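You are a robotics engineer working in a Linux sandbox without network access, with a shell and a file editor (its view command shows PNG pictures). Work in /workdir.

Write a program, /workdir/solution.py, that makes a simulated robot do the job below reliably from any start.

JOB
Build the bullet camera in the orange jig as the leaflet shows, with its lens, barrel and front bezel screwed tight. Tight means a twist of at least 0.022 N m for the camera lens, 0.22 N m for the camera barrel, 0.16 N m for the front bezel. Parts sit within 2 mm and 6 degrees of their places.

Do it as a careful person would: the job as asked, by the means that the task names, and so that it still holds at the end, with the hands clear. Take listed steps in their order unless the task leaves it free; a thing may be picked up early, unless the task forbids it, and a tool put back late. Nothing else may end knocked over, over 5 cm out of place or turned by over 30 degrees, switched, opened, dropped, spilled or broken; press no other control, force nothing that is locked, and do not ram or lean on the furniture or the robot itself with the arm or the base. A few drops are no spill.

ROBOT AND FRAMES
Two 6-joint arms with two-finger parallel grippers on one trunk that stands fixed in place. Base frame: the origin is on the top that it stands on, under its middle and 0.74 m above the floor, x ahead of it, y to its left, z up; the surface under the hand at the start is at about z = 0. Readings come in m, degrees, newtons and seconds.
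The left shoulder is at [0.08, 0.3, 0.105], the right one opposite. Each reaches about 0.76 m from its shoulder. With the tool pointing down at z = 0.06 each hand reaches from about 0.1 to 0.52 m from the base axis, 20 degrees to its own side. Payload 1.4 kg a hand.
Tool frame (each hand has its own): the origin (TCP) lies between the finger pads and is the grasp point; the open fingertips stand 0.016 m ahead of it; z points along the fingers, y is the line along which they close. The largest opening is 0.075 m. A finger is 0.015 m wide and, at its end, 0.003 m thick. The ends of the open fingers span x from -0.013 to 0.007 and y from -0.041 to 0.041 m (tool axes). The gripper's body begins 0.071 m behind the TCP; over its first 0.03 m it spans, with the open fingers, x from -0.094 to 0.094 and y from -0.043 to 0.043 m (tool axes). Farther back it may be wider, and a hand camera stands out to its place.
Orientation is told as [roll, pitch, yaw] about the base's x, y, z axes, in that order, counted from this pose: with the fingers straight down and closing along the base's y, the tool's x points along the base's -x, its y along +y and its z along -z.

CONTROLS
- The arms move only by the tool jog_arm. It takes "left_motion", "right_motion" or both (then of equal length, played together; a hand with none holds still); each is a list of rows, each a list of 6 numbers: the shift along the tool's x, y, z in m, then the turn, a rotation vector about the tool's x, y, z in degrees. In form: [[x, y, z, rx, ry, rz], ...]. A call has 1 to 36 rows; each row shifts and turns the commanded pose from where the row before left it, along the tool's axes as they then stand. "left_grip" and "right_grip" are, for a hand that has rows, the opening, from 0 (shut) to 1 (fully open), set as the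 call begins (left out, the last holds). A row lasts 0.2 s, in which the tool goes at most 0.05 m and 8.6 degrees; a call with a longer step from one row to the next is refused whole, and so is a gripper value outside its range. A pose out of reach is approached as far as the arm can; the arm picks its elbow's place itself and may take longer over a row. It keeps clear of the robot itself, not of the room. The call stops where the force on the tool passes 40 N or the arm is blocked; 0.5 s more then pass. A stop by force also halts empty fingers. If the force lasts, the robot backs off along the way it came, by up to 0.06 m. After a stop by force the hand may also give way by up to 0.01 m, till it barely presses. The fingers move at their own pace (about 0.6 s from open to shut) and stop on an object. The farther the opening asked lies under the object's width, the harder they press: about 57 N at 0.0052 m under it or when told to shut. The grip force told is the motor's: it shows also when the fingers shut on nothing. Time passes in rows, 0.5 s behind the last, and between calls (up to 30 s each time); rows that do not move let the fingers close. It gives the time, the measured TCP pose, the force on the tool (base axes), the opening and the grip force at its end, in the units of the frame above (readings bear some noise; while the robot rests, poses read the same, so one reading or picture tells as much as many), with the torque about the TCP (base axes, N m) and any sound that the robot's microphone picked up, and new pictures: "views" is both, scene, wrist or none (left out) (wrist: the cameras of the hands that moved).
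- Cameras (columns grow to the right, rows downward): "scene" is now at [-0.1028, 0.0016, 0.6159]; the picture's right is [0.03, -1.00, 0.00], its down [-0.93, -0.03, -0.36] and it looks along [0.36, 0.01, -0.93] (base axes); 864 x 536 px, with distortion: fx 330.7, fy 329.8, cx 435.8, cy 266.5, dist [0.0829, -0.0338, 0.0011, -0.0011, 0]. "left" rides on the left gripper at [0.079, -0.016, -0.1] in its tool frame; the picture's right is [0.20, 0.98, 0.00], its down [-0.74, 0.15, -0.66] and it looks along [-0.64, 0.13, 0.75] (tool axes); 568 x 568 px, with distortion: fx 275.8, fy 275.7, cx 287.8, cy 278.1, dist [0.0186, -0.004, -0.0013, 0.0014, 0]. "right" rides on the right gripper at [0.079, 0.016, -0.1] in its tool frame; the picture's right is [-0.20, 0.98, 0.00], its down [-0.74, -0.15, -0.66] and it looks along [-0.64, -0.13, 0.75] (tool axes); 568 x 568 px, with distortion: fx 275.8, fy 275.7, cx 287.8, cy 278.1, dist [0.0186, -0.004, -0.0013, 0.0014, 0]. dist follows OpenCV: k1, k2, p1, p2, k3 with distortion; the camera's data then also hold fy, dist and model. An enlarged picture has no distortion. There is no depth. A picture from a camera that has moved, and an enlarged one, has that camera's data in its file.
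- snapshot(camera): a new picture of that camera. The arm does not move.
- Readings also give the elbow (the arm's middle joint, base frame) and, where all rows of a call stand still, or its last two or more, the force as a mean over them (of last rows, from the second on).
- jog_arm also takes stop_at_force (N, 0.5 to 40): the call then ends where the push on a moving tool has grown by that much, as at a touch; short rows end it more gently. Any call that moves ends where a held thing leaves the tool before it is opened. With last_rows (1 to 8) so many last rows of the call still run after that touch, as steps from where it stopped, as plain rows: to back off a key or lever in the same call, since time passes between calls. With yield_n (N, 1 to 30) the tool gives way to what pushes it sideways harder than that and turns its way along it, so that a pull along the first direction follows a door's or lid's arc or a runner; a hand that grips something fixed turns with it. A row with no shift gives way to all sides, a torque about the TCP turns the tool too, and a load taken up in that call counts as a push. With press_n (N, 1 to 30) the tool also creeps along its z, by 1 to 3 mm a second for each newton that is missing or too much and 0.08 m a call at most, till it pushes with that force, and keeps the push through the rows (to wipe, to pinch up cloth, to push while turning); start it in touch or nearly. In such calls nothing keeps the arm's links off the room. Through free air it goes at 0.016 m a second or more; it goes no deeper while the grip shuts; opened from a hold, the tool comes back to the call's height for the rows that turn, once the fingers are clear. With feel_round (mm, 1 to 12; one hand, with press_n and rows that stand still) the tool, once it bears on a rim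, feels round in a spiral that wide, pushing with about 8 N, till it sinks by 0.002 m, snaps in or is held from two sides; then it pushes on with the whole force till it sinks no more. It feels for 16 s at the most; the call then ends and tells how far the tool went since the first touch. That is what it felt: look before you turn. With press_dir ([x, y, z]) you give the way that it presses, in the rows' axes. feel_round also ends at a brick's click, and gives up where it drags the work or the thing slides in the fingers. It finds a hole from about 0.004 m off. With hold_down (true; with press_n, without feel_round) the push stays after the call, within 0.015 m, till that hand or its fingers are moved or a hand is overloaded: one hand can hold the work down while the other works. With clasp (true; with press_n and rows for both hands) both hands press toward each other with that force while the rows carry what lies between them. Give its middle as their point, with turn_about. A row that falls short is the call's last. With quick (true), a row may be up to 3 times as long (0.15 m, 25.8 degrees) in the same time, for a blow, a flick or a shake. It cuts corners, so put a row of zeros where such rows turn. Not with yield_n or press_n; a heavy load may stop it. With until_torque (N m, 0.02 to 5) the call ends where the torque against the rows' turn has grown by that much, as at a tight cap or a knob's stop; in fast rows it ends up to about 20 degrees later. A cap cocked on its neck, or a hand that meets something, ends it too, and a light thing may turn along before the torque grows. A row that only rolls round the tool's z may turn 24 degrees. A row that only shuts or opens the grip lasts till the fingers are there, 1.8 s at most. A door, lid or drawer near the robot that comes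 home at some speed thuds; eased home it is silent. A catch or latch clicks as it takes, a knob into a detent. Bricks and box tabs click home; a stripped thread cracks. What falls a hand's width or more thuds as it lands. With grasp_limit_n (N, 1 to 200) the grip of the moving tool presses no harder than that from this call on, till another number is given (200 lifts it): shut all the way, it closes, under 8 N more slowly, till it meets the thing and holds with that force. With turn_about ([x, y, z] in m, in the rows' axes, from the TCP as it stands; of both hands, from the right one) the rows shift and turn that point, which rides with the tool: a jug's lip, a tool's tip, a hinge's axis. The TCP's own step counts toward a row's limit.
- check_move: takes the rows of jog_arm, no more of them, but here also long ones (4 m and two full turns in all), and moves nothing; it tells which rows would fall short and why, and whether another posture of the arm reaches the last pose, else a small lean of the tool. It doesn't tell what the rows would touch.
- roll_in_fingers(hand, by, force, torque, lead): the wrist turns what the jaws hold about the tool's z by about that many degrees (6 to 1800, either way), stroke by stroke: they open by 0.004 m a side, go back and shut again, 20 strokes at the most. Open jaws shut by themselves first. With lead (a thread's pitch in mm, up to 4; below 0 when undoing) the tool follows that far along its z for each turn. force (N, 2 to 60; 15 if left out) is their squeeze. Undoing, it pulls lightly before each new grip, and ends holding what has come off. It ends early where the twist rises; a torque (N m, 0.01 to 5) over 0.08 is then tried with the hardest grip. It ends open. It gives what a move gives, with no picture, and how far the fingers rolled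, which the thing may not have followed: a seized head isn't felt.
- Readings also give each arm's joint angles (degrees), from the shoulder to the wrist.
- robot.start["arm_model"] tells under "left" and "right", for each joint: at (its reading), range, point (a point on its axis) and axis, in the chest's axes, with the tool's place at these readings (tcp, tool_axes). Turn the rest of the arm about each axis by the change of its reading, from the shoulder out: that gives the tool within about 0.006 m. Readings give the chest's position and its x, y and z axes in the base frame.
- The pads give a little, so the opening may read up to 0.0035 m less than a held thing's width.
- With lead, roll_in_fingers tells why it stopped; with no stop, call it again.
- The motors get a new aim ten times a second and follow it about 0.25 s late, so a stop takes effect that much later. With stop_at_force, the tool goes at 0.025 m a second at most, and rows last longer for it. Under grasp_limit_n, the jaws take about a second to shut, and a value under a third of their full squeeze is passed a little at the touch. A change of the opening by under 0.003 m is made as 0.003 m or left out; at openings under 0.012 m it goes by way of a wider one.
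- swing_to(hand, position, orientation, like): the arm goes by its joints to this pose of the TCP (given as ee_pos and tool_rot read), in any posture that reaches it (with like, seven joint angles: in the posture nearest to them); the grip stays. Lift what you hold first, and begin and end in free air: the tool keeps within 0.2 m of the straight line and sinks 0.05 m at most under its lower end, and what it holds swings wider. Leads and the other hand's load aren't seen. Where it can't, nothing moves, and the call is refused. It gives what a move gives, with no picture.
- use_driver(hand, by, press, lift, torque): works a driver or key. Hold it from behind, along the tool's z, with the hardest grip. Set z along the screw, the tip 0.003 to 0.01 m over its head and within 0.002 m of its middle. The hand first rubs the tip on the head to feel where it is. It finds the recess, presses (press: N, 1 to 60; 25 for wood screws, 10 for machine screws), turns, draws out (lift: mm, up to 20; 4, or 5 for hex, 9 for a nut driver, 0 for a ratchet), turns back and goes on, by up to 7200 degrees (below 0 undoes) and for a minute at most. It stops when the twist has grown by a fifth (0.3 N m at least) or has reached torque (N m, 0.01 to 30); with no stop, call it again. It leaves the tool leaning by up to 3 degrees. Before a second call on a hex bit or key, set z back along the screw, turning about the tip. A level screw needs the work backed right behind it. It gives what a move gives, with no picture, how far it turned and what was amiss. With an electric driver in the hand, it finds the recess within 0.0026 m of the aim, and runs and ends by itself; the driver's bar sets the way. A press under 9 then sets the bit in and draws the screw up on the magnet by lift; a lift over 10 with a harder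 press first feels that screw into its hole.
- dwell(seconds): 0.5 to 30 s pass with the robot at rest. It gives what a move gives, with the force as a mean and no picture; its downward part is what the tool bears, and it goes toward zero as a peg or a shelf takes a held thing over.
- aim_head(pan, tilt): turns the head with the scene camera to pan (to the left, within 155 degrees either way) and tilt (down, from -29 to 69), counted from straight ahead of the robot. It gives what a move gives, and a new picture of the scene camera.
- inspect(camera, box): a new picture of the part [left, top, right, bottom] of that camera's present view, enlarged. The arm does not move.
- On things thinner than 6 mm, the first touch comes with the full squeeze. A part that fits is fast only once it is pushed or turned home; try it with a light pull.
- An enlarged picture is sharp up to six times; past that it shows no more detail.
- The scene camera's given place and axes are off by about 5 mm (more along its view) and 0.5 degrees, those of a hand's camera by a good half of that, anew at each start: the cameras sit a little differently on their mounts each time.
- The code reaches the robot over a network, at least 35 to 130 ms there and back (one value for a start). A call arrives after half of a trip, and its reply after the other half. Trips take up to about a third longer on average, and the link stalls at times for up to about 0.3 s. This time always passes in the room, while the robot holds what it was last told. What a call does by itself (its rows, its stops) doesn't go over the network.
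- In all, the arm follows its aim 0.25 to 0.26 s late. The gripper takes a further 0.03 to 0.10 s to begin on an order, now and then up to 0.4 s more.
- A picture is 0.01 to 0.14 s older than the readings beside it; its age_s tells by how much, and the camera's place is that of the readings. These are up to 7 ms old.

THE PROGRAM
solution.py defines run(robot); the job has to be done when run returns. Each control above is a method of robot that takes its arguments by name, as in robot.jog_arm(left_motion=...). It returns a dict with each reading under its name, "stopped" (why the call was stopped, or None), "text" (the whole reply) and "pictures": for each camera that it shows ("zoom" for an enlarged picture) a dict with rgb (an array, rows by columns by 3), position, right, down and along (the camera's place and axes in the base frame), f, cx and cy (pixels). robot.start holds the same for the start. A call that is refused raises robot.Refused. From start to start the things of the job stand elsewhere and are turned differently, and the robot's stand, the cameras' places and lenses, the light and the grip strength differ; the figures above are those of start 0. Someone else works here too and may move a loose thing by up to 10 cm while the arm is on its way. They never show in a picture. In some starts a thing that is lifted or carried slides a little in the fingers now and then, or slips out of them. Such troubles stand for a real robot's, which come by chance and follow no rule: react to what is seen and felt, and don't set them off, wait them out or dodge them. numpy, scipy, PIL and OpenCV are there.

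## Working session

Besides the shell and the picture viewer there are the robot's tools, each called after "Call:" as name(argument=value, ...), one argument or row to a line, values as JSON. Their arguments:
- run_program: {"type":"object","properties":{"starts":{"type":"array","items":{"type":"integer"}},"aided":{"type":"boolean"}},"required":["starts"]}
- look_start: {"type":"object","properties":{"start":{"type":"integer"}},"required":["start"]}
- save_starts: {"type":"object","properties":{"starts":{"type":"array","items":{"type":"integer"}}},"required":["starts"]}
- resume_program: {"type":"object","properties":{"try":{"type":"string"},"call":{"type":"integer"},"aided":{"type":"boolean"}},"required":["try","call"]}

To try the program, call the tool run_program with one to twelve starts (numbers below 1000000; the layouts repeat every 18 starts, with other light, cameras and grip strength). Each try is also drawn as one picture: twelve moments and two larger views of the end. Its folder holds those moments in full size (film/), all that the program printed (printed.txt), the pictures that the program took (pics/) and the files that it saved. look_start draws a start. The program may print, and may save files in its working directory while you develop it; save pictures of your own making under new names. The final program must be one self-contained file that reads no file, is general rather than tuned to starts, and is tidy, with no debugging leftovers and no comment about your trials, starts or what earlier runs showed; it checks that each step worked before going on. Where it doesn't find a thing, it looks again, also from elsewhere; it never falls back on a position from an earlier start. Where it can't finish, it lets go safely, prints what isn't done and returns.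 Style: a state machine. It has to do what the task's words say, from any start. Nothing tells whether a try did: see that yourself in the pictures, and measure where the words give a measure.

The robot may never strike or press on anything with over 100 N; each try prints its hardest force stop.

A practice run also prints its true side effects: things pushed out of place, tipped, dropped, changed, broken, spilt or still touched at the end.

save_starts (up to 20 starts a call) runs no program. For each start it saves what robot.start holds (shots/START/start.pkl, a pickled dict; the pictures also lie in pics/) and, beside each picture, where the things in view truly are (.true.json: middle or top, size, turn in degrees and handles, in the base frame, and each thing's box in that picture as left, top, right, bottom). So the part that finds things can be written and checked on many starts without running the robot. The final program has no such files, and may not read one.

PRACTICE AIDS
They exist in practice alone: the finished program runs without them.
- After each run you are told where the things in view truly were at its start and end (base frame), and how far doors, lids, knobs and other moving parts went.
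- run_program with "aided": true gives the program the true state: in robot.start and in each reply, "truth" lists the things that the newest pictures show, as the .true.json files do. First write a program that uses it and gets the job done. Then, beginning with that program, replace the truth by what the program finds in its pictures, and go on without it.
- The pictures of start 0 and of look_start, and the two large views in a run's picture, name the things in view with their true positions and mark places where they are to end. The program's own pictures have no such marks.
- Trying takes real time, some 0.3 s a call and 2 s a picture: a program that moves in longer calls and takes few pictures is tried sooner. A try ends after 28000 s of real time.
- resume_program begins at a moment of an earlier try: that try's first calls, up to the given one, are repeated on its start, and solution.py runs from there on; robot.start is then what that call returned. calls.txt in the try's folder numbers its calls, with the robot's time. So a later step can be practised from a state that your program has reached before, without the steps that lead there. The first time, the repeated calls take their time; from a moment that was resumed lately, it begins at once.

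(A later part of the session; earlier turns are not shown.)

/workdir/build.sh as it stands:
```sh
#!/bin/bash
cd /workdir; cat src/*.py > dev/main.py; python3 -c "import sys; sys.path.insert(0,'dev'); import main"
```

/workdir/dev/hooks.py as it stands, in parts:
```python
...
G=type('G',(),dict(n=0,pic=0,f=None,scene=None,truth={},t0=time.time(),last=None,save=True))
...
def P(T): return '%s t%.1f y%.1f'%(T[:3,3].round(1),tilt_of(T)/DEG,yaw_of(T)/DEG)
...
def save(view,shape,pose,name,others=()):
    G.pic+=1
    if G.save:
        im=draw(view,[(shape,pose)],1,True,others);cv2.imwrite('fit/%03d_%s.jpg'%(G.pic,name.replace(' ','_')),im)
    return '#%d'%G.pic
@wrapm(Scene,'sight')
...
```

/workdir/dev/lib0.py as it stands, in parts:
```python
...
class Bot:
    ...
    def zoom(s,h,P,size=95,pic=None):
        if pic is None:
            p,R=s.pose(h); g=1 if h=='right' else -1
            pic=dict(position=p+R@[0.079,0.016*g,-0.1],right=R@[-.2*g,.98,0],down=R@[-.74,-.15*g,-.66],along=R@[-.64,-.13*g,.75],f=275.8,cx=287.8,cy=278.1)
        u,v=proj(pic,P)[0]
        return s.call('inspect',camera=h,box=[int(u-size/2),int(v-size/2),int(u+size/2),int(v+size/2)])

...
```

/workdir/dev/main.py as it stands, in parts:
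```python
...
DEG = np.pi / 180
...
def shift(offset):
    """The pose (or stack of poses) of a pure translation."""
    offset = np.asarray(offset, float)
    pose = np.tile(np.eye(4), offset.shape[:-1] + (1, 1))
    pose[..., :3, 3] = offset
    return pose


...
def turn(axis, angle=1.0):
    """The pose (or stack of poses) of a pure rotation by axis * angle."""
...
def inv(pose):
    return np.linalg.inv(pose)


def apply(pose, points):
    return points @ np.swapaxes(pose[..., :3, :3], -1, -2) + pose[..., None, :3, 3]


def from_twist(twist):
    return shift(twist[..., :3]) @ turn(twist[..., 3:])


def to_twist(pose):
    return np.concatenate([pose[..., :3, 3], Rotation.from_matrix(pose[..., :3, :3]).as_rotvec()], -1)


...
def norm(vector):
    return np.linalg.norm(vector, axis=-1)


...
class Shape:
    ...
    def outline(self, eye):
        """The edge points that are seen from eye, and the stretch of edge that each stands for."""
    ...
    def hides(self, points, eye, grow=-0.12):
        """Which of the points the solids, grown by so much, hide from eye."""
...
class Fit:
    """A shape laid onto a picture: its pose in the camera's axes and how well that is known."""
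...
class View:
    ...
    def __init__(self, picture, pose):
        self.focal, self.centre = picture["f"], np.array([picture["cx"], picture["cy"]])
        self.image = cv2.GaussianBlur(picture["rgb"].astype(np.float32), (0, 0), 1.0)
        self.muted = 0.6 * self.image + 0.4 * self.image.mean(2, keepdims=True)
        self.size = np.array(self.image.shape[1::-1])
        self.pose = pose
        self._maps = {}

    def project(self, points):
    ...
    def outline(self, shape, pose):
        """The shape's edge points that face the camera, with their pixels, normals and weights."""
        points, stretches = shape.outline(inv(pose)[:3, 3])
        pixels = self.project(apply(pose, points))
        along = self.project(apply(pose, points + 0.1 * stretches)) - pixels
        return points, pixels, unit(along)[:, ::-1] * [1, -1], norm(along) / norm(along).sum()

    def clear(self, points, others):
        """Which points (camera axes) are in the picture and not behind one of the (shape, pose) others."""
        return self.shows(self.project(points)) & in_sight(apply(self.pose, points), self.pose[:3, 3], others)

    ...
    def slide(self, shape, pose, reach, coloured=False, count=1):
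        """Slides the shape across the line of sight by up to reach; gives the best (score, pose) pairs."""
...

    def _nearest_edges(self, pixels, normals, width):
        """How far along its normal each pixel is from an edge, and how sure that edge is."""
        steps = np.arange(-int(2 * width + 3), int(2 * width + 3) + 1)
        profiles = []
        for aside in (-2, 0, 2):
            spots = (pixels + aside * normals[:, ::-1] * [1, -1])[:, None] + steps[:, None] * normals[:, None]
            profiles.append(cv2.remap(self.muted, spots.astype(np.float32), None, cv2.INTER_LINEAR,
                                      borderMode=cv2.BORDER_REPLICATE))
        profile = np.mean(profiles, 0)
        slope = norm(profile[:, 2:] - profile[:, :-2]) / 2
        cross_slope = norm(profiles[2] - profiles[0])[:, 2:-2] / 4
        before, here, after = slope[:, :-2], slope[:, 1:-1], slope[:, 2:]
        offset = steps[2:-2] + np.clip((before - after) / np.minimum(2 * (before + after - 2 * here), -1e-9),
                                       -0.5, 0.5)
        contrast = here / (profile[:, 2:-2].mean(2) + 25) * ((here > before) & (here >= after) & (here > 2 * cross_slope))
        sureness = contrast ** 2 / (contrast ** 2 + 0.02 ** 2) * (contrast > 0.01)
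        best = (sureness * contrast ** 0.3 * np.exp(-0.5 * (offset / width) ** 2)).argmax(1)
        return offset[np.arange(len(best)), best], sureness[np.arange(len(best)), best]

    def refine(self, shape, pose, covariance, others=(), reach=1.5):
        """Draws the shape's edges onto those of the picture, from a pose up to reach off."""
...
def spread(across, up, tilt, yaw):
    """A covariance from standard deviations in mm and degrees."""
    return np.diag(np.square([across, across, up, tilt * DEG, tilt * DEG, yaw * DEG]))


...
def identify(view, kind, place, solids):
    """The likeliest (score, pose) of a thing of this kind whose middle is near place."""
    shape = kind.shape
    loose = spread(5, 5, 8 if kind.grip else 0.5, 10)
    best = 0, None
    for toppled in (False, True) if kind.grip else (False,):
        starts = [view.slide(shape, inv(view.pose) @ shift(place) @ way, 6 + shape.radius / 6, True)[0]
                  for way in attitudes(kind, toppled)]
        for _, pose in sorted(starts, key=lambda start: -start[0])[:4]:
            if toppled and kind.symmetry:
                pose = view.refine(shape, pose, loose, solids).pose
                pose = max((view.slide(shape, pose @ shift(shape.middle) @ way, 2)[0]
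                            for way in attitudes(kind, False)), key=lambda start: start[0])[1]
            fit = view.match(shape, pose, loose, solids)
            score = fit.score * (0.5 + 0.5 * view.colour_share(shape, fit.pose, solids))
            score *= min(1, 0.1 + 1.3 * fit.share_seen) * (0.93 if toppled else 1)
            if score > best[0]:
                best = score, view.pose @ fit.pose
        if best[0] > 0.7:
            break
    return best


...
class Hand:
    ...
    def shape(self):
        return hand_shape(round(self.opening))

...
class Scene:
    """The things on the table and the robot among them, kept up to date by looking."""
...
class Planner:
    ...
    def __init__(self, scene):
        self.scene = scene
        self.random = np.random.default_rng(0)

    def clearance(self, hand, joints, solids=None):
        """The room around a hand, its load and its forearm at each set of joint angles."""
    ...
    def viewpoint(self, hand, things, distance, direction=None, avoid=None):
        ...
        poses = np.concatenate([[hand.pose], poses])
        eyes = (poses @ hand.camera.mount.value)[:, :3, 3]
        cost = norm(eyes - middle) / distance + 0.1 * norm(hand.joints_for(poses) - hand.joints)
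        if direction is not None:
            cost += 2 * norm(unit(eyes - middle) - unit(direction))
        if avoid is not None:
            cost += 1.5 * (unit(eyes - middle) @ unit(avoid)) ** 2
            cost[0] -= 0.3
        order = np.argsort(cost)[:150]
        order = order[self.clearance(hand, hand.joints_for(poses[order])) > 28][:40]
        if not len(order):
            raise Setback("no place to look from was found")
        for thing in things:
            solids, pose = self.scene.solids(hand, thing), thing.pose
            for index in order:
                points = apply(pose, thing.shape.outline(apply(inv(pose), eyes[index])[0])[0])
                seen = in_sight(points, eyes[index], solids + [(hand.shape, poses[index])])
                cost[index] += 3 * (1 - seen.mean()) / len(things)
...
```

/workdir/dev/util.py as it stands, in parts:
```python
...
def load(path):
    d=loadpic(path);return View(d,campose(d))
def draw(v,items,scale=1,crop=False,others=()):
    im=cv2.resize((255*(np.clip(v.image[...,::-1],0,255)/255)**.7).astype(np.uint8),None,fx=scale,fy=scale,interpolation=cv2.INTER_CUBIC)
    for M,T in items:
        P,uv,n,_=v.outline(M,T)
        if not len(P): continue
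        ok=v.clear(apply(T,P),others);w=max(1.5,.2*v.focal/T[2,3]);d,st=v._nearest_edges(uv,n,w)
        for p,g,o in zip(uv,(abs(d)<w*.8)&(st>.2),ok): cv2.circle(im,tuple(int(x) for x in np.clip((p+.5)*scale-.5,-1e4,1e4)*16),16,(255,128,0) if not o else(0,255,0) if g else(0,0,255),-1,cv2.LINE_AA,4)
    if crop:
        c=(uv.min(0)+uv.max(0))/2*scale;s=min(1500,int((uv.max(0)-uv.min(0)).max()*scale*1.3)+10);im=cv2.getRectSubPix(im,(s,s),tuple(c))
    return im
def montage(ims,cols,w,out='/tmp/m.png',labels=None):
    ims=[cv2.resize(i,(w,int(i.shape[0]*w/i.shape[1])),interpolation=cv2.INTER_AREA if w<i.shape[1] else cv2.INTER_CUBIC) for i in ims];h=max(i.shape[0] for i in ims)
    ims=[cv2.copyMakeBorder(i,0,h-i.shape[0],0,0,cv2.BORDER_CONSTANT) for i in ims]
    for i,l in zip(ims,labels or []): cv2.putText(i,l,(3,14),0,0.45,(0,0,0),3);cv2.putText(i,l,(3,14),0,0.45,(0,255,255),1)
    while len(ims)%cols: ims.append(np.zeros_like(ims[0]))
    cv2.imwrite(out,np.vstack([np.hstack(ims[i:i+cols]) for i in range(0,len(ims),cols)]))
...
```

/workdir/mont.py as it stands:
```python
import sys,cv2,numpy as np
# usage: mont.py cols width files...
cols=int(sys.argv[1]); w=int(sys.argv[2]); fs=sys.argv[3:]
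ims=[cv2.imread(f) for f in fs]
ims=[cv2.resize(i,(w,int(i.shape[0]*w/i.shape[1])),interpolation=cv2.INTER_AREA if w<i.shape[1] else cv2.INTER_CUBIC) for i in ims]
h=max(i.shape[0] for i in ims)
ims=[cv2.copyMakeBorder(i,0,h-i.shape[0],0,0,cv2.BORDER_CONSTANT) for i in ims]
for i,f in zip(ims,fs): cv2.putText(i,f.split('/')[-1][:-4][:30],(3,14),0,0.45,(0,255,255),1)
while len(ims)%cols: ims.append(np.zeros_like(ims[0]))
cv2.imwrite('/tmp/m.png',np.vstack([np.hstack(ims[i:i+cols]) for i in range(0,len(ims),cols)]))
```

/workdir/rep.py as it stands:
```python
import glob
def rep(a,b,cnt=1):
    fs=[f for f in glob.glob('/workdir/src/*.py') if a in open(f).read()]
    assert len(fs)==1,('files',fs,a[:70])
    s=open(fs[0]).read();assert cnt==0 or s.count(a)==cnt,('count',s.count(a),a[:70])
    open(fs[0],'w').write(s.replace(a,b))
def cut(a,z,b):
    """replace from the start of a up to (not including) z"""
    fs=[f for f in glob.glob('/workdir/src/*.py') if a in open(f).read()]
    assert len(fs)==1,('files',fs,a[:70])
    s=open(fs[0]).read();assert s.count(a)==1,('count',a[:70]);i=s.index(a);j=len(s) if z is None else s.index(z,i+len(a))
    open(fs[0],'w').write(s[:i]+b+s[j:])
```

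```bash
cd /workdir && d=$(ls -d runs/* | tail -1); sed -n '/CHECKPOINT survey/,$p' $d/log.txt | cut -c1-200
```

```text
[26] CHECKPOINT survey
[27]  jog l 2 {'grasp_limit_n': 200, 'left_grip': 0.67} F [0.1, 0.3, 0.5] [0.02, -0.03, -0.01] w50.0 0.1 t 47.1  
[28]  jog l 13  F [2.3, 0.0, 1.1] [0.0, 0.04, 0.01] w50.0 0.1 t 50.7  
[29]   fingers left True s0.97 m1.7 [-2.1  0.6  5.2]
[30]   see l jig True s0.73 v1.00 m1.1 [-0.1  0.4  0.1] [281.4  77.7  -0. ] t0.0 y90.2 #35
[31]  jog l 14  F [0.1, -0.1, 1.2] [-0.03, 0.03, 0.02] w50.0 0.0 t 55.8  
[32]   fingers left True s0.99 m0.7 [-0.   0.   0.2]
[33]   see l ribbed board True s0.81 v0.81 m1.3 [-5.3  1.9  0.5] [252.8 266.3  -0. ] t0.0 y-95.7 #36
[34]  jog l 23  F [-1.7, 0.6, -2.2] [-0.03, -0.01, 0.0] w50.0 0.1 t 62.5  
[35]   see l ribbed board True s0.82 v0.51 m1.8 [ 3.8  0.3 -1.5] [252.8 266.5  -0. ] t0.0 y-95.7 #37
[36]  jog l 7  F [-1.5, 1.7, -0.6] [0.03, -0.02, -0.03] w50.0 0.1 t 65.2  
[37]   see l jig True s0.79 v0.82 m1.1 [ 0.1 -0.7  0.1] [281.3  77.8  -0. ] t0.0 y90.2 #38
[38]  jog l 13  F [-1.6, 1.3, 0.1] [0.02, -0.01, 0.01] w50.0 0.1 t 69.4  
[39]   see l jig True s0.74 v0.95 m2.0 [-0.5 -0.6 -0.6] [281.3  77.8  -0. ] t0.0 y90.2 #39
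[40]  jog l 2 {'grasp_limit_n': 200, 'left_grip': 1.0} F [1.5, -0.9, 1.1] [0.03, 0.02, 0.0] w75.0 0.0 t 71.2  
[41]  jog l 18  F [1.1, -1.0, 0.6] [-0.07, 0.03, 0.0] w75.0 0.0 t 75.4  
[42]  jog r 2 {'grasp_limit_n': 200, 'right_grip': 0.67} F [0.0, 0.3, -0.2] [0.0, -0.01, -0.02] w50.0 0.0 t 76.6  
[43]  jog r 22  F [-1.3, -0.7, -0.8] [-0.05, 0.0, -0.01] w50.0 0.0 t 82.0  
[44]   fingers right True s0.94 m2.0 [-0.7  2.3 -4.5]
[45]   see r jig True s0.79 v1.00 m2.1 [14.  -1.8  8.5] [280.8  78.   -0. ] t0.0 y90.1 #40
[46]  jog r 8  F [2.7, 3.0, 1.4] [-0.03, 0.03, -0.01] w50.0 0.2 t 85.8  
[47]   fingers right True s0.95 m0.9 [-0.   0.1 -0.3]
[48]   see r peg board True s0.90 v0.78 m1.6 [2.  1.9 0.6] [ 270.9 -133.1   -0. ] t0.0 y-93.3 #41
[49]  jog r 6  F [2.5, 2.1, 1.2] [-0.04, 0.01, -0.03] w50.0 0.0 t 88.4  
[50]   see r peg board True s0.85 v0.33 m3.8 [-0.2 -3.3 -0.5] [ 270.9 -133.2   -0. ] t0.0 y-93.4 #42
[51]  jog r 13  F [-2.6, -4.1, -1.9] [0.03, -0.02, -0.02] w50.0 0.1 t 92.2  
[52]   see r jig True s0.69 v1.00 m2.8 [0.8 0.7 2.1] [280.6  78.    0. ] t0.0 y90.0 #43
[53]  jog r 29  F [-2.3, -3.8, -2.4] [0.05, 0.01, -0.01] w50.0 0.0 t 99.4  
[54]   see r jig True s0.90 v0.86 m2.2 [-0.4  2.4  0.1] [280.6  78.    0. ] t0.0 y90.0 #44
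[55]  jog r 2 {'grasp_limit_n': 200, 'right_grip': 1.0} F [-0.7, -1.5, -0.3] [-0.01, 0.01, 0.0] w75.0 0.1 t 100.9  
[56]  jog r 20  F [1.0, -2.1, 1.6] [-0.01, 0.02, -0.01] w75.0 0.0 t 105.5  
[56] left [ 0.12  0.69  0.57  0.56 -0.66  0.87] [ 0.   -0.    0.01  0.92  0.86  0.  ] [ 7.52 -1.93  2.67 -0.11 -0.66 -0.3 ]
[56] right [-0.75  0.46  0.31  3.4  -2.53  0.89] [ 0.    0.03 -0.08  0.83  0.86  0.  ] [17.54 -9.14 -1.99 -0.58 -0.6   0.07]
[56] CHECKPOINT cal
[56] plan tail cap 2.4 3.0s ('right', 'lean 0', '[27. 30. 88. 57.  2. 52.]', '[ 65.  50.  52.  74.   2. -26.]')
[57]  jog r 19  F [-1.4, -1.6, 0.1] [-0.01, 0.04, 0.07] w75.0 0.1 t 112.9  
[58]   see r tail cap True s0.85 v1.00 m1.7 [-0.6  2.1 -2. ] [ 392.6 -108.7    0.9] t0.4 y154.2 #45
[59]  jog r 2 {'grasp_limit_n': 200, 'right_grip': 0.88} F [-3.9, -1.0, -0.9] [0.0, 0.01, 0.0] w66.0 0.0 t 114.5  
[60]  jog r 7  F [1.7, 1.2, 2.1] [0.0, 0.05, 0.01] w66.0 0.0 t 116.5  
[61]  jog r 3  F [-1.7, -1.0, 0.1] [0.01, 0.03, 0.0] w66.0 0.0 t 117.6  
[62]  jog r 2  F [-1.8, -0.6, 0.5] [0.03, 0.04, 0.03] w66.0 0.1 t 118.7  
[63]  jog r 2  F [3.3, 1.2, -0.4] [-0.03, 0.04, 0.0] w66.0 0.0 t 119.7  
[64]  jog r 2  F [2.7, 2.0, 0.6] [0.0, 0.0, 0.05] w66.0 0.1 t 120.7  
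[64]  settled 3 [-0.44 -0.21 -0.1 ]
[65]  jog r 2 {'grasp_limit_n': 30, 'right_grip': 0.0} F [-0.9, -0.3, 0.9] [-0.01, 0.01, 0.01] w56.8 26.6 t 122.1  
[66]  jog r 5  F [0.8, 0.8, -2.3] [0.01, -0.02, 0.01] w56.8 26.2 t 123.7  
[67]   see r tail cap True s0.74 v0.96 m0.7 [-0.7  0.3 -0.8] [ 392.4 -108.7   22.1] t0.2 y154.1 #46
[67] TRUTH [ 390. -106.   59.] t0 y-26.0
[68]  jog r 22  F [-1.8, -4.5, -0.9] [-0.02, 0.02, -0.01] w56.8 25.6 t 129.5  
[69]   see r jig True s0.77 v0.60 m3.2 [ 1.8 -2.1  4.2] [280.7  78.   -0. ] t0.0 y90.1 #47
[69]   see r tail cap True s0.74 v0.96 m0.4 [-0.   0.  -0.2] [283.4  76.8  29.3] t0.3 y-89.8 #48
[70]  jog r 2  F [-1.4, -5.1, -2.8] [0.05, -0.01, 0.07] w56.8 25.7 t 131.8  
```

```bash
cd /workdir && cat > v.sh <<'E'
#!/bin/bash
# v.sh run width n1 n2 ... : montage of fit pictures
d=$(ls -d /workdir/runs/$1* | tail -1); w=$2; shift; shift; rm -f /tmp/m.png; fs=""
for n in "$@"; do fs="$fs $(ls $d/fit/$(printf %03d $n)_*)"; done
python3 /workdir/mont.py $((1800/w < $# ? 1800/w : $#)) $w $fs
E
chmod +x v.sh; ./v.sh 013 450 43 47 48 42
```

```text
(no output)
```

View /tmp/m.png

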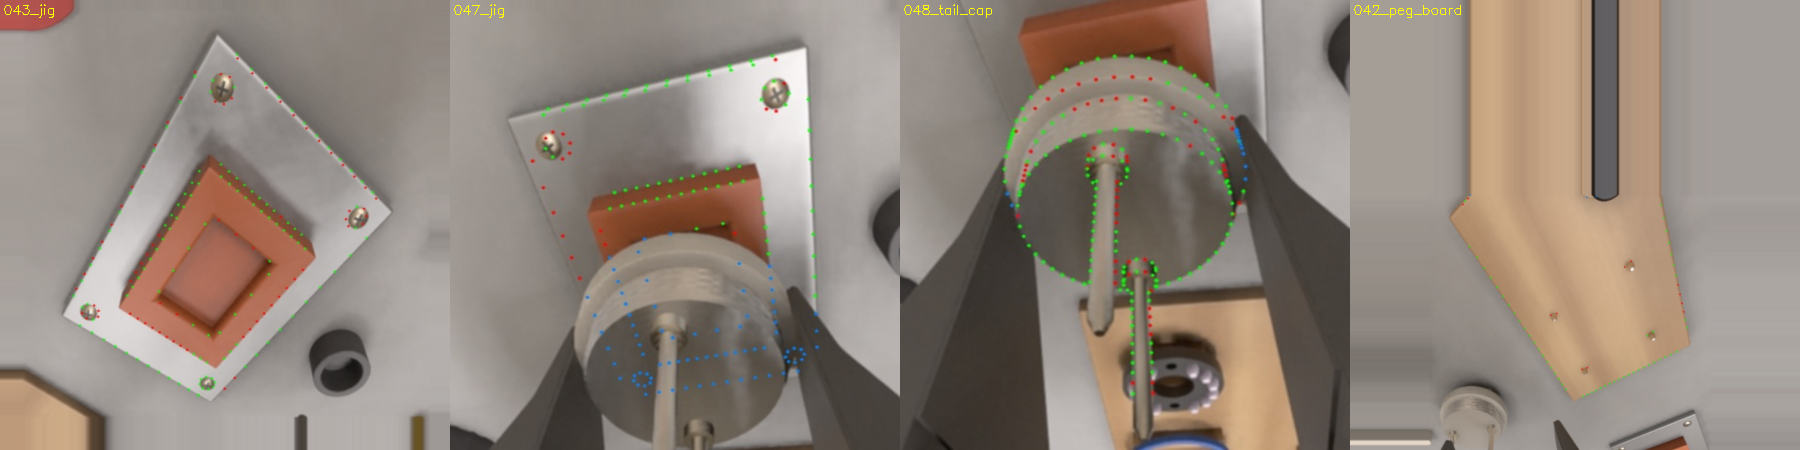

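```bash
cd /workdir && export OMP_NUM_THREADS=1 OPENBLAS_NUM_THREADS=1; python3 - <<'E'
from rep import *
cut("    def _nearest_edges(",None,'''    def _edges_across(self, pixels, normals, reach, finest):
        """For each pixel and each step of up to reach along its normal: the nearest edge and its strength."""
        steps = np.arange(-reach - 2, reach + 3)
        profiles = []
        for aside in (-2, 0, 2):
            spots = (pixels + aside * normals[:, ::-1] * [1, -1])[:, None] + steps[:, None] * normals[:, None]
            profiles.append(cv2.remap(self.muted, spots.astype(np.float32), None, cv2.INTER_LINEAR,
                                      borderMode=cv2.BORDER_REPLICATE))
        profile, steps = np.mean(profiles, 0), steps[2:-2]
        slope = norm(profile[:, 2:] - profile[:, :-2]) / 2
        before, here, after = slope[:, :-2], slope[:, 1:-1], slope[:, 2:]
        peak = (here > before) & (here >= after) & (here > norm(profiles[2] - profiles[0])[:, 2:-2] / 2)
        contrast = peak * here / (profile[:, 2:-2].mean(2) + 25)
        offset = steps + np.clip((before - after) / np.minimum(2 * (before + after - 2 * here), -1e-9), -0.5, 0.5)
        strongest = np.argsort(-contrast, axis=1)[:, :6]
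        offset, contrast = (np.take_along_axis(table, strongest, 1) for table in (offset, contrast))
        strength = np.interp(contrast, [0.006, 0.016, 0.06], [0, 0.7, 1])
        choice = (strength[:, None] / (finest + abs(offset[:, None] - steps[:, None]))).argmax(2)
        return np.take_along_axis(offset, choice, 1), np.take_along_axis(strength, choice, 1)

    def match(self, shape, pose, covariance, others=()):
        """Draws the shape's edges onto those of the picture.

        An edge easily catches its neighbour, so a swarm of poses round the given one settles, and the best wins.
        """
        start, prior = pose, inv(covariance)
        scale = self.focal / apply(pose, shape.middle)[0, 2]
        finest = max(1.5, 0.2 * scale)
        widest = max(2 * finest, scale * np.clip(shape.radius / 15, 1, 5))
        for width, swarm in (widest, 150), (widest / 2, 50), (finest, 1):
            points, pixels, normals, lengths = self.outline(shape, pose)
            seen = self.clear(apply(pose, points), others)
            if seen.sum() < 12:
                return Fit(start, prior, 0, 0)
            points, normals, placed = points[seen], normals[seen], apply(pose, points[seen])
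            reach, rows = int(3 * width), np.arange(len(points))
            edges, strengths = self._edges_across(pixels[seen], normals, reach, finest)
            pull = np.c_[normals, -(normals * placed[:, :2]).sum(1) / placed[:, 2]]
            pull = pull * self.focal / placed[:, 2:] @ pose[:3, :3]
            jacobian = np.c_[pull, np.cross(points, pull)]
            products = (jacobian[:, :, None] * jacobian[:, None]).reshape(-1, 36)
            scatter = np.linalg.cholesky(inv(prior + 6 * products.mean(0).reshape(6, 6) / width ** 2))
            twists = np.linspace(0, 1.2, swarm)[:, None] * self.random.normal(size=(swarm, 6)) @ scatter.T
            back = to_twist(inv(pose) @ start)
            for tolerance in [*np.geomspace(max(width, finest), finest, 5), finest, finest]:
                moved = twists @ jacobian.T
                cells = np.clip(np.rint(moved).astype(int) + reach, 0, 2 * reach)
                target, strength = edges[rows, cells], strengths[rows, cells]
                weight = strength / (1 + (2 * (target - moved) / tolerance) ** 2) ** 2 * (3 / finest) ** 2
                information = (weight @ products).reshape(-1, 6, 6)
                twists = np.linalg.solve(information + prior,
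                                         (weight * target @ jacobian + prior @ back)[..., None])[..., 0]
            # Creases within the silhouette often don't show, so they count less.
            crease = np.all([shape.hides(apply(inv(pose), 2 * (placed + side * np.c_[normals, 0 * rows])),
                                         inv(pose)[:3, 3]) for side in (-0.4, 0.4)], axis=0)
            scores = np.average(strength * np.exp(-((target - twists @ jacobian.T) / finest) ** 2), 1,
                                lengths[seen] * np.where(crease, 0.5, 1))
            best = (scores - 0.01 * ((twists - back) @ prior * (twists - back)).sum(1)).argmax()
            pose = pose @ from_twist(twists[best])
        return Fit(pose, information[best], scores[best], lengths[seen].sum())

''')
rep("        self._maps = {}\n","        self.random = np.random.default_rng(0)\n        self._maps = {}\n")
rep("pose = view.refine(shape, pose, loose, solids).pose","pose = view.match(shape, pose, loose, solids).pose")
rep("key=lambda start: -start[0])[:4]:","key=lambda start: -start[0])[:3]:")
rep("""        order = np.argsort(cost)[:150]
""","""        order = np.argsort(cost)[:1200]
""")
s=open('dev/util.py').read().replace("d,st=v._nearest_edges(uv,n,w)","d,st=[a[:,4] for a in v._edges_across(uv,n,4,w)]");open('dev/util.py','w').write(s)
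s=open('dev/hooks.py').read().replace("    if G.save:\n","    if G.save:\n        with open('fits.pkl','ab') as f: pickle.dump((G.pic,name,view.focal,view.centre,pose,view.pose,(lambda P:P[~view.clear(apply(pose,P),others)])(view.outline(shape,pose)[0])),f)\n");open('dev/hooks.py','w').write(s)
E
./build.sh; cat > t.py <<'E'
import sys; sys.path.insert(0,'dev')
from util import *
TR=json.load(open('shots/10/pics/000_scene.true.json'))['things'][:13]+[dict(name='jig',centre=[.278,.08],foot_top_z=[0],yaw=-90)]
f5=sorted(glob.glob('runs/005_start10/pics/*zoom.png'));f4=sorted(glob.glob('runs/004_start10/pics/*zoom.png'))
use={0:[f4[0],f5[17]],1:[f4[7],f5[22]],2:[f4[9],f5[23]],3:[f4[5],f5[19]],4:[f4[8],f5[21]],5:[f4[10],f5[24]],7:[f4[3]],10:[f4[2]],11:[f4[1],f5[18]],12:[f4[6],f5[20]],13:[f4[4],f5[25]]}
K={k.name:k for k in Scene.KINDS};ims=[];lab=[]
for i,fs in use.items():
    t=TR[i];S=K[t['name']].shape;o=[]
    for f in [f5[i]]+fs:
        v=load(f);T=inv(v.pose)@shift([t['centre'][0]*1e3,t['centre'][1]*1e3,t['foot_top_z'][0]*1e3])@turn(Z,t['yaw']*DEG);t0=time.time()
        F=v.match(S,v.slide(S,T,30)[0][1],spread(20,20,10,10));o.append('%.2f (%.2fs)'%(F.score,time.time()-t0))
        if i in(1,13,11) and f in fs: ims.append(draw(v,[(S,F.pose)],1,True))
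    print(t['name'],o)
montage(ims,3,500)
E
rm -f /tmp/m.png; python3 t.py
```

```text
tail cap ['0.80 (0.05s)', '0.86 (0.07s)', '0.67 (0.05s)']
sealing ring ['0.83 (0.02s)', '0.63 (0.02s)', '0.60 (0.02s)']
power board ['0.71 (0.02s)', '0.74 (0.02s)', '0.72 (0.04s)']
sensor board ['0.87 (0.05s)', '0.78 (0.03s)', '0.82 (0.02s)']
diode ring ['0.92 (0.03s)', '0.83 (0.04s)', '0.83 (0.04s)']
lens hood ['0.91 (0.05s)', '0.88 (0.04s)', '0.91 (0.03s)']
nylon spacer ['0.83 (0.17s)', '0.90 (0.03s)']
camera lens ['0.73 (0.04s)', '0.75 (0.04s)']
camera barrel ['0.73 (0.05s)', '0.67 (0.05s)', '0.77 (0.05s)']
front bezel ['0.81 (0.03s)', '0.48 (0.04s)', '0.61 (0.03s)']
jig ['0.81 (0.05s)', '0.69 (0.04s)', '0.85 (0.05s)']
```

View /tmp/m.png

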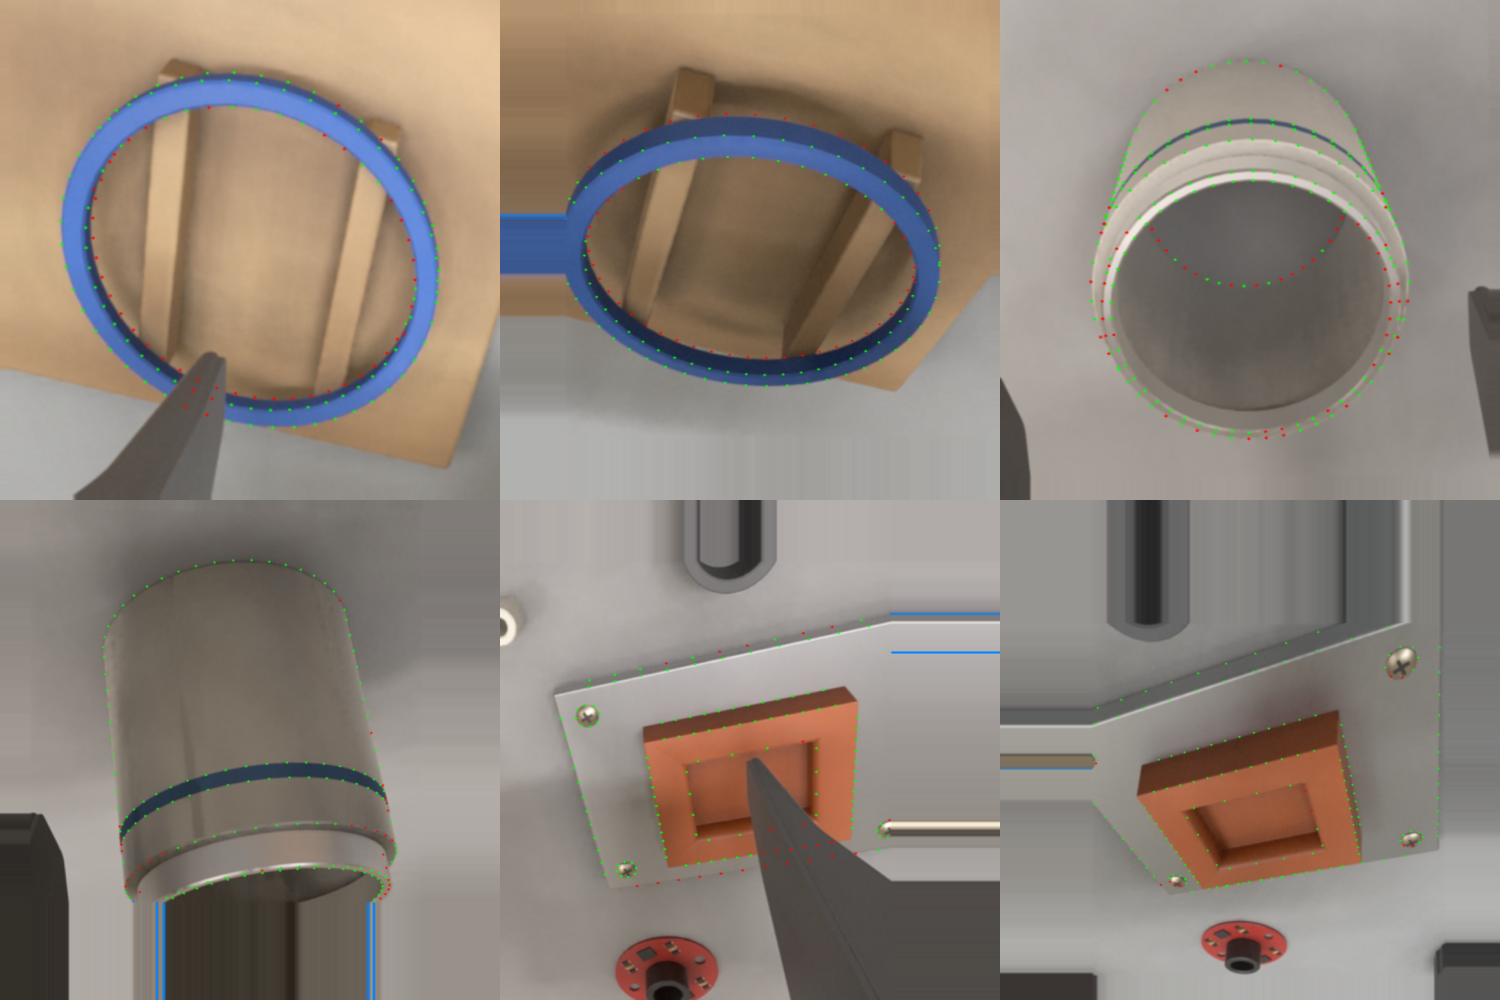

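```bash
cd /workdir && ls && wc -l src/*.py && cat build.sh && cat solution.py && cat dev/hooks.py
```

```text
build.sh
dev
mont.py
pics
rep.py
runs
shots
solution.py
src
start0
t.py
v.sh
  105 src/a_geom.py
  147 src/b1_shape.py
  148 src/b2_kinds.py
   83 src/c_arm.py
  170 src/d_vision.py
  103 src/e_search.py
  103 src/f_belief.py
  183 src/g_hand.py
  124 src/h_scene.py
  141 src/i_plan.py
  141 src/j_job.py
 1448 total
#!/bin/bash
cd /workdir; cat src/*.py > dev/main.py; python3 -c "import sys; sys.path.insert(0,'dev'); import main"
import sys; sys.path.insert(0,'/workdir/dev')
from hooks import *
def run(robot):
    j=Job(robot);s=j.scene;j.start();checkpoint(j,'survey');j.calibrate()
    for h in s.hands: L(h.side,h.arm.offset/DEG,h.arm.sag/DEG*100,to_twist(h.arm.stand)/U)
    checkpoint(j,'cal')
    for i,st in enumerate(STEPS[:3]):
        part=s.the(st.kind);m=j.planner.move(part,part.pose,j.goal(st,st.seat+st.drop),st.entry+6-st.seat);h=m.hand
        j.pick(part,m);L('TRUTH',TR(st.kind.name));j.hover(part,m,st);L('TRUTH',TR(st.kind.name),TR('tail cap'))
        h.settle(j.holding(h,j.goal(st,st.entry+1.5)))
        for z in list(np.arange(st.entry-2,st.seat+st.drop,-4))+[st.seat+st.drop]:
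            T=j.holding(h,j.goal(st,z));h.glide(T,pace=1.5);L('z',z,h.error(T))
            if h.error(T)[2]>4: break
        j.release(h,None);h.glide(j.planner.raised(h,h.pose,100),rest=2)
        for c in h.camera,j.other(h).camera: s.look(c,s.the(st.guide),part)
        L('TRUTH',TR(st.kind.name));checkpoint(j,'s%d'%i)
"""dev only: logging by wrapping the program's methods"""
from util import *
import builtins,traceback
cv2.setNumThreads(1)
G=type('G',(),dict(n=0,pic=0,f=None,scene=None,truth={},t0=time.time(),last=None,save=True))
def L(*a):
    if G.f is None: G.f=open('log.txt','w');os.makedirs('fit',exist_ok=True)
    print('[%d]'%G.n,*a,file=G.f,flush=True)
def P(T): return '%s t%.1f y%.1f'%(T[:3,3].round(1),tilt_of(T)/DEG,yaw_of(T)/DEG)
def wrapm(cls,name):
    def deco(f):
        old=getattr(cls,name);setattr(cls,name,lambda *a,**k:f(old,*a,**k))
    return deco
@wrapm(Link,'__call__')
def _(old,s,control,**k):
    r=old(s,control,**k);G.n+=1
    if control=='jog_arm':
        h='left' if 'left_motion' in k else 'right'
        ex=[l for l in r['text'].split('\n') if l and not l.startswith(('left_','right_','chest','head','t:')) and 'allow' not in l]
        L(' jog',h[0],len(k[h+'_motion']),{a:(round(b,2) if isinstance(b,float) else b) for a,b in k.items() if 'motion' not in a} or '','F',r[h+'_ft_force'],r[h+'_wrist_torque'],'w%.1f'%(r[h+'_width']*1e3),r[h+'_grip_force'],'t',r['t'],r['stopped'] or '',ex or '')
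    if 'truth' in r:
        G.truth={}
        for t in r['truth']: G.truth.setdefault(t['name'],[]).append(t)
    return r
def TR(name): return ' | '.join('%s t%s y%s'%((np.array(t['centre'])*1e3).round(0),t['tilt'],t['yaw']) for t in G.truth.get(name,[]))
@wrapm(Scene,'_measure')
def _(old,s,view,shape,predict,others,reach=0):
    fit,noise=old(s,view,shape,predict,others,reach);g=predict();G.last=(fit,s.belief.surprise(g,fit.pose,noise),(apply(fit.pose,shape.middle)-apply(g.pose,shape.middle))[0],others)
    return fit,noise
def save(view,shape,pose,name,others=()):
    G.pic+=1
    if G.save:
        with open('fits.pkl','ab') as f: pickle.dump((G.pic,name,view.focal,view.centre,pose,view.pose,(lambda P:P[~view.clear(apply(pose,P),others)])(view.outline(shape,pose)[0])),f)
        im=draw(view,[(shape,pose)],1,True,others);cv2.imwrite('fit/%03d_%s.jpg'%(G.pic,name.replace(' ','_')),im)
    return '#%d'%G.pic
@wrapm(Scene,'sight')
def _(old,s,camera,view,thing,*a,**k):
    G.last=None;r=old(s,camera,view,thing,*a,**k)
    if G.last:
        f,sur,d,o=G.last;L('  see',camera.name[0],thing.kind.name,r,'s%.2f v%.2f m%.1f'%(f.score,f.share_seen,sur),d.round(1),P(thing.pose),save(view,thing.shape,f.pose,thing.kind.name,o))
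    return r
@wrapm(Scene,'look_at_fingers')
def _(old,s,hand):
    r=old(s,hand);f,sur,d,o=G.last;L('  fingers',hand.side,r,'s%.2f m%.1f'%(f.score,sur),d.round(1));return r
@wrapm(main,'identify')
def _(old,view,kind,place,solids):
    r=old(view,kind,place,solids);L('  id',kind.name,place.round(0),'%.2f'%r[0],(P(r[1])+' '+save(view,kind.shape,inv(view.pose)@r[1],'id_'+kind.name,solids)) if r[0] else '');return r
def say(*a): L('SAY',*a);builtins.print(*a)
main.print=say
def checkpoint(job,name,**extra):
    link=job.scene.link;r=link.robot;link.robot=None;link.readings.pop('pictures',None)
    pickle.dump((job,extra,G.n),open(name+'.pkl','wb'));link.robot=r;L('CHECKPOINT',name)
def restore(path,robot):
    job,extra,G.n=pickle.load(open(path,'rb'));job.scene.link.robot=robot;job.scene.link.readings.update(robot.start)
    K={k.name:k for k in Scene.KINDS}
    for t in job.scene.things: t.kind=K[t.kind.name];t.shape=t.kind.shape
    return job,extra
@wrapm(Hand,'settle')
def _(old,s,pose,*a,**k):
    n=G.n;r=old(s,pose,*a,**k);L(' settled',G.n-n,s.error(pose).round(2));return r
@wrapm(Planner,'move')
def _(old,s,part,start,goal,*a,**k):
    t=time.time();m=old(s,part,start,goal,*a,**k)
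    L('plan',part.kind.name,'%.1f %.1fs'%(m.cost,time.time()-t),m.hand and(m.hand.side,'lean %.0f'%(180-tilt_of(m.grasp)/DEG),*[str((m.hand.joints_for(T@m.grasp)/DEG).round()) for T in(start,m.goal)]));return m
```

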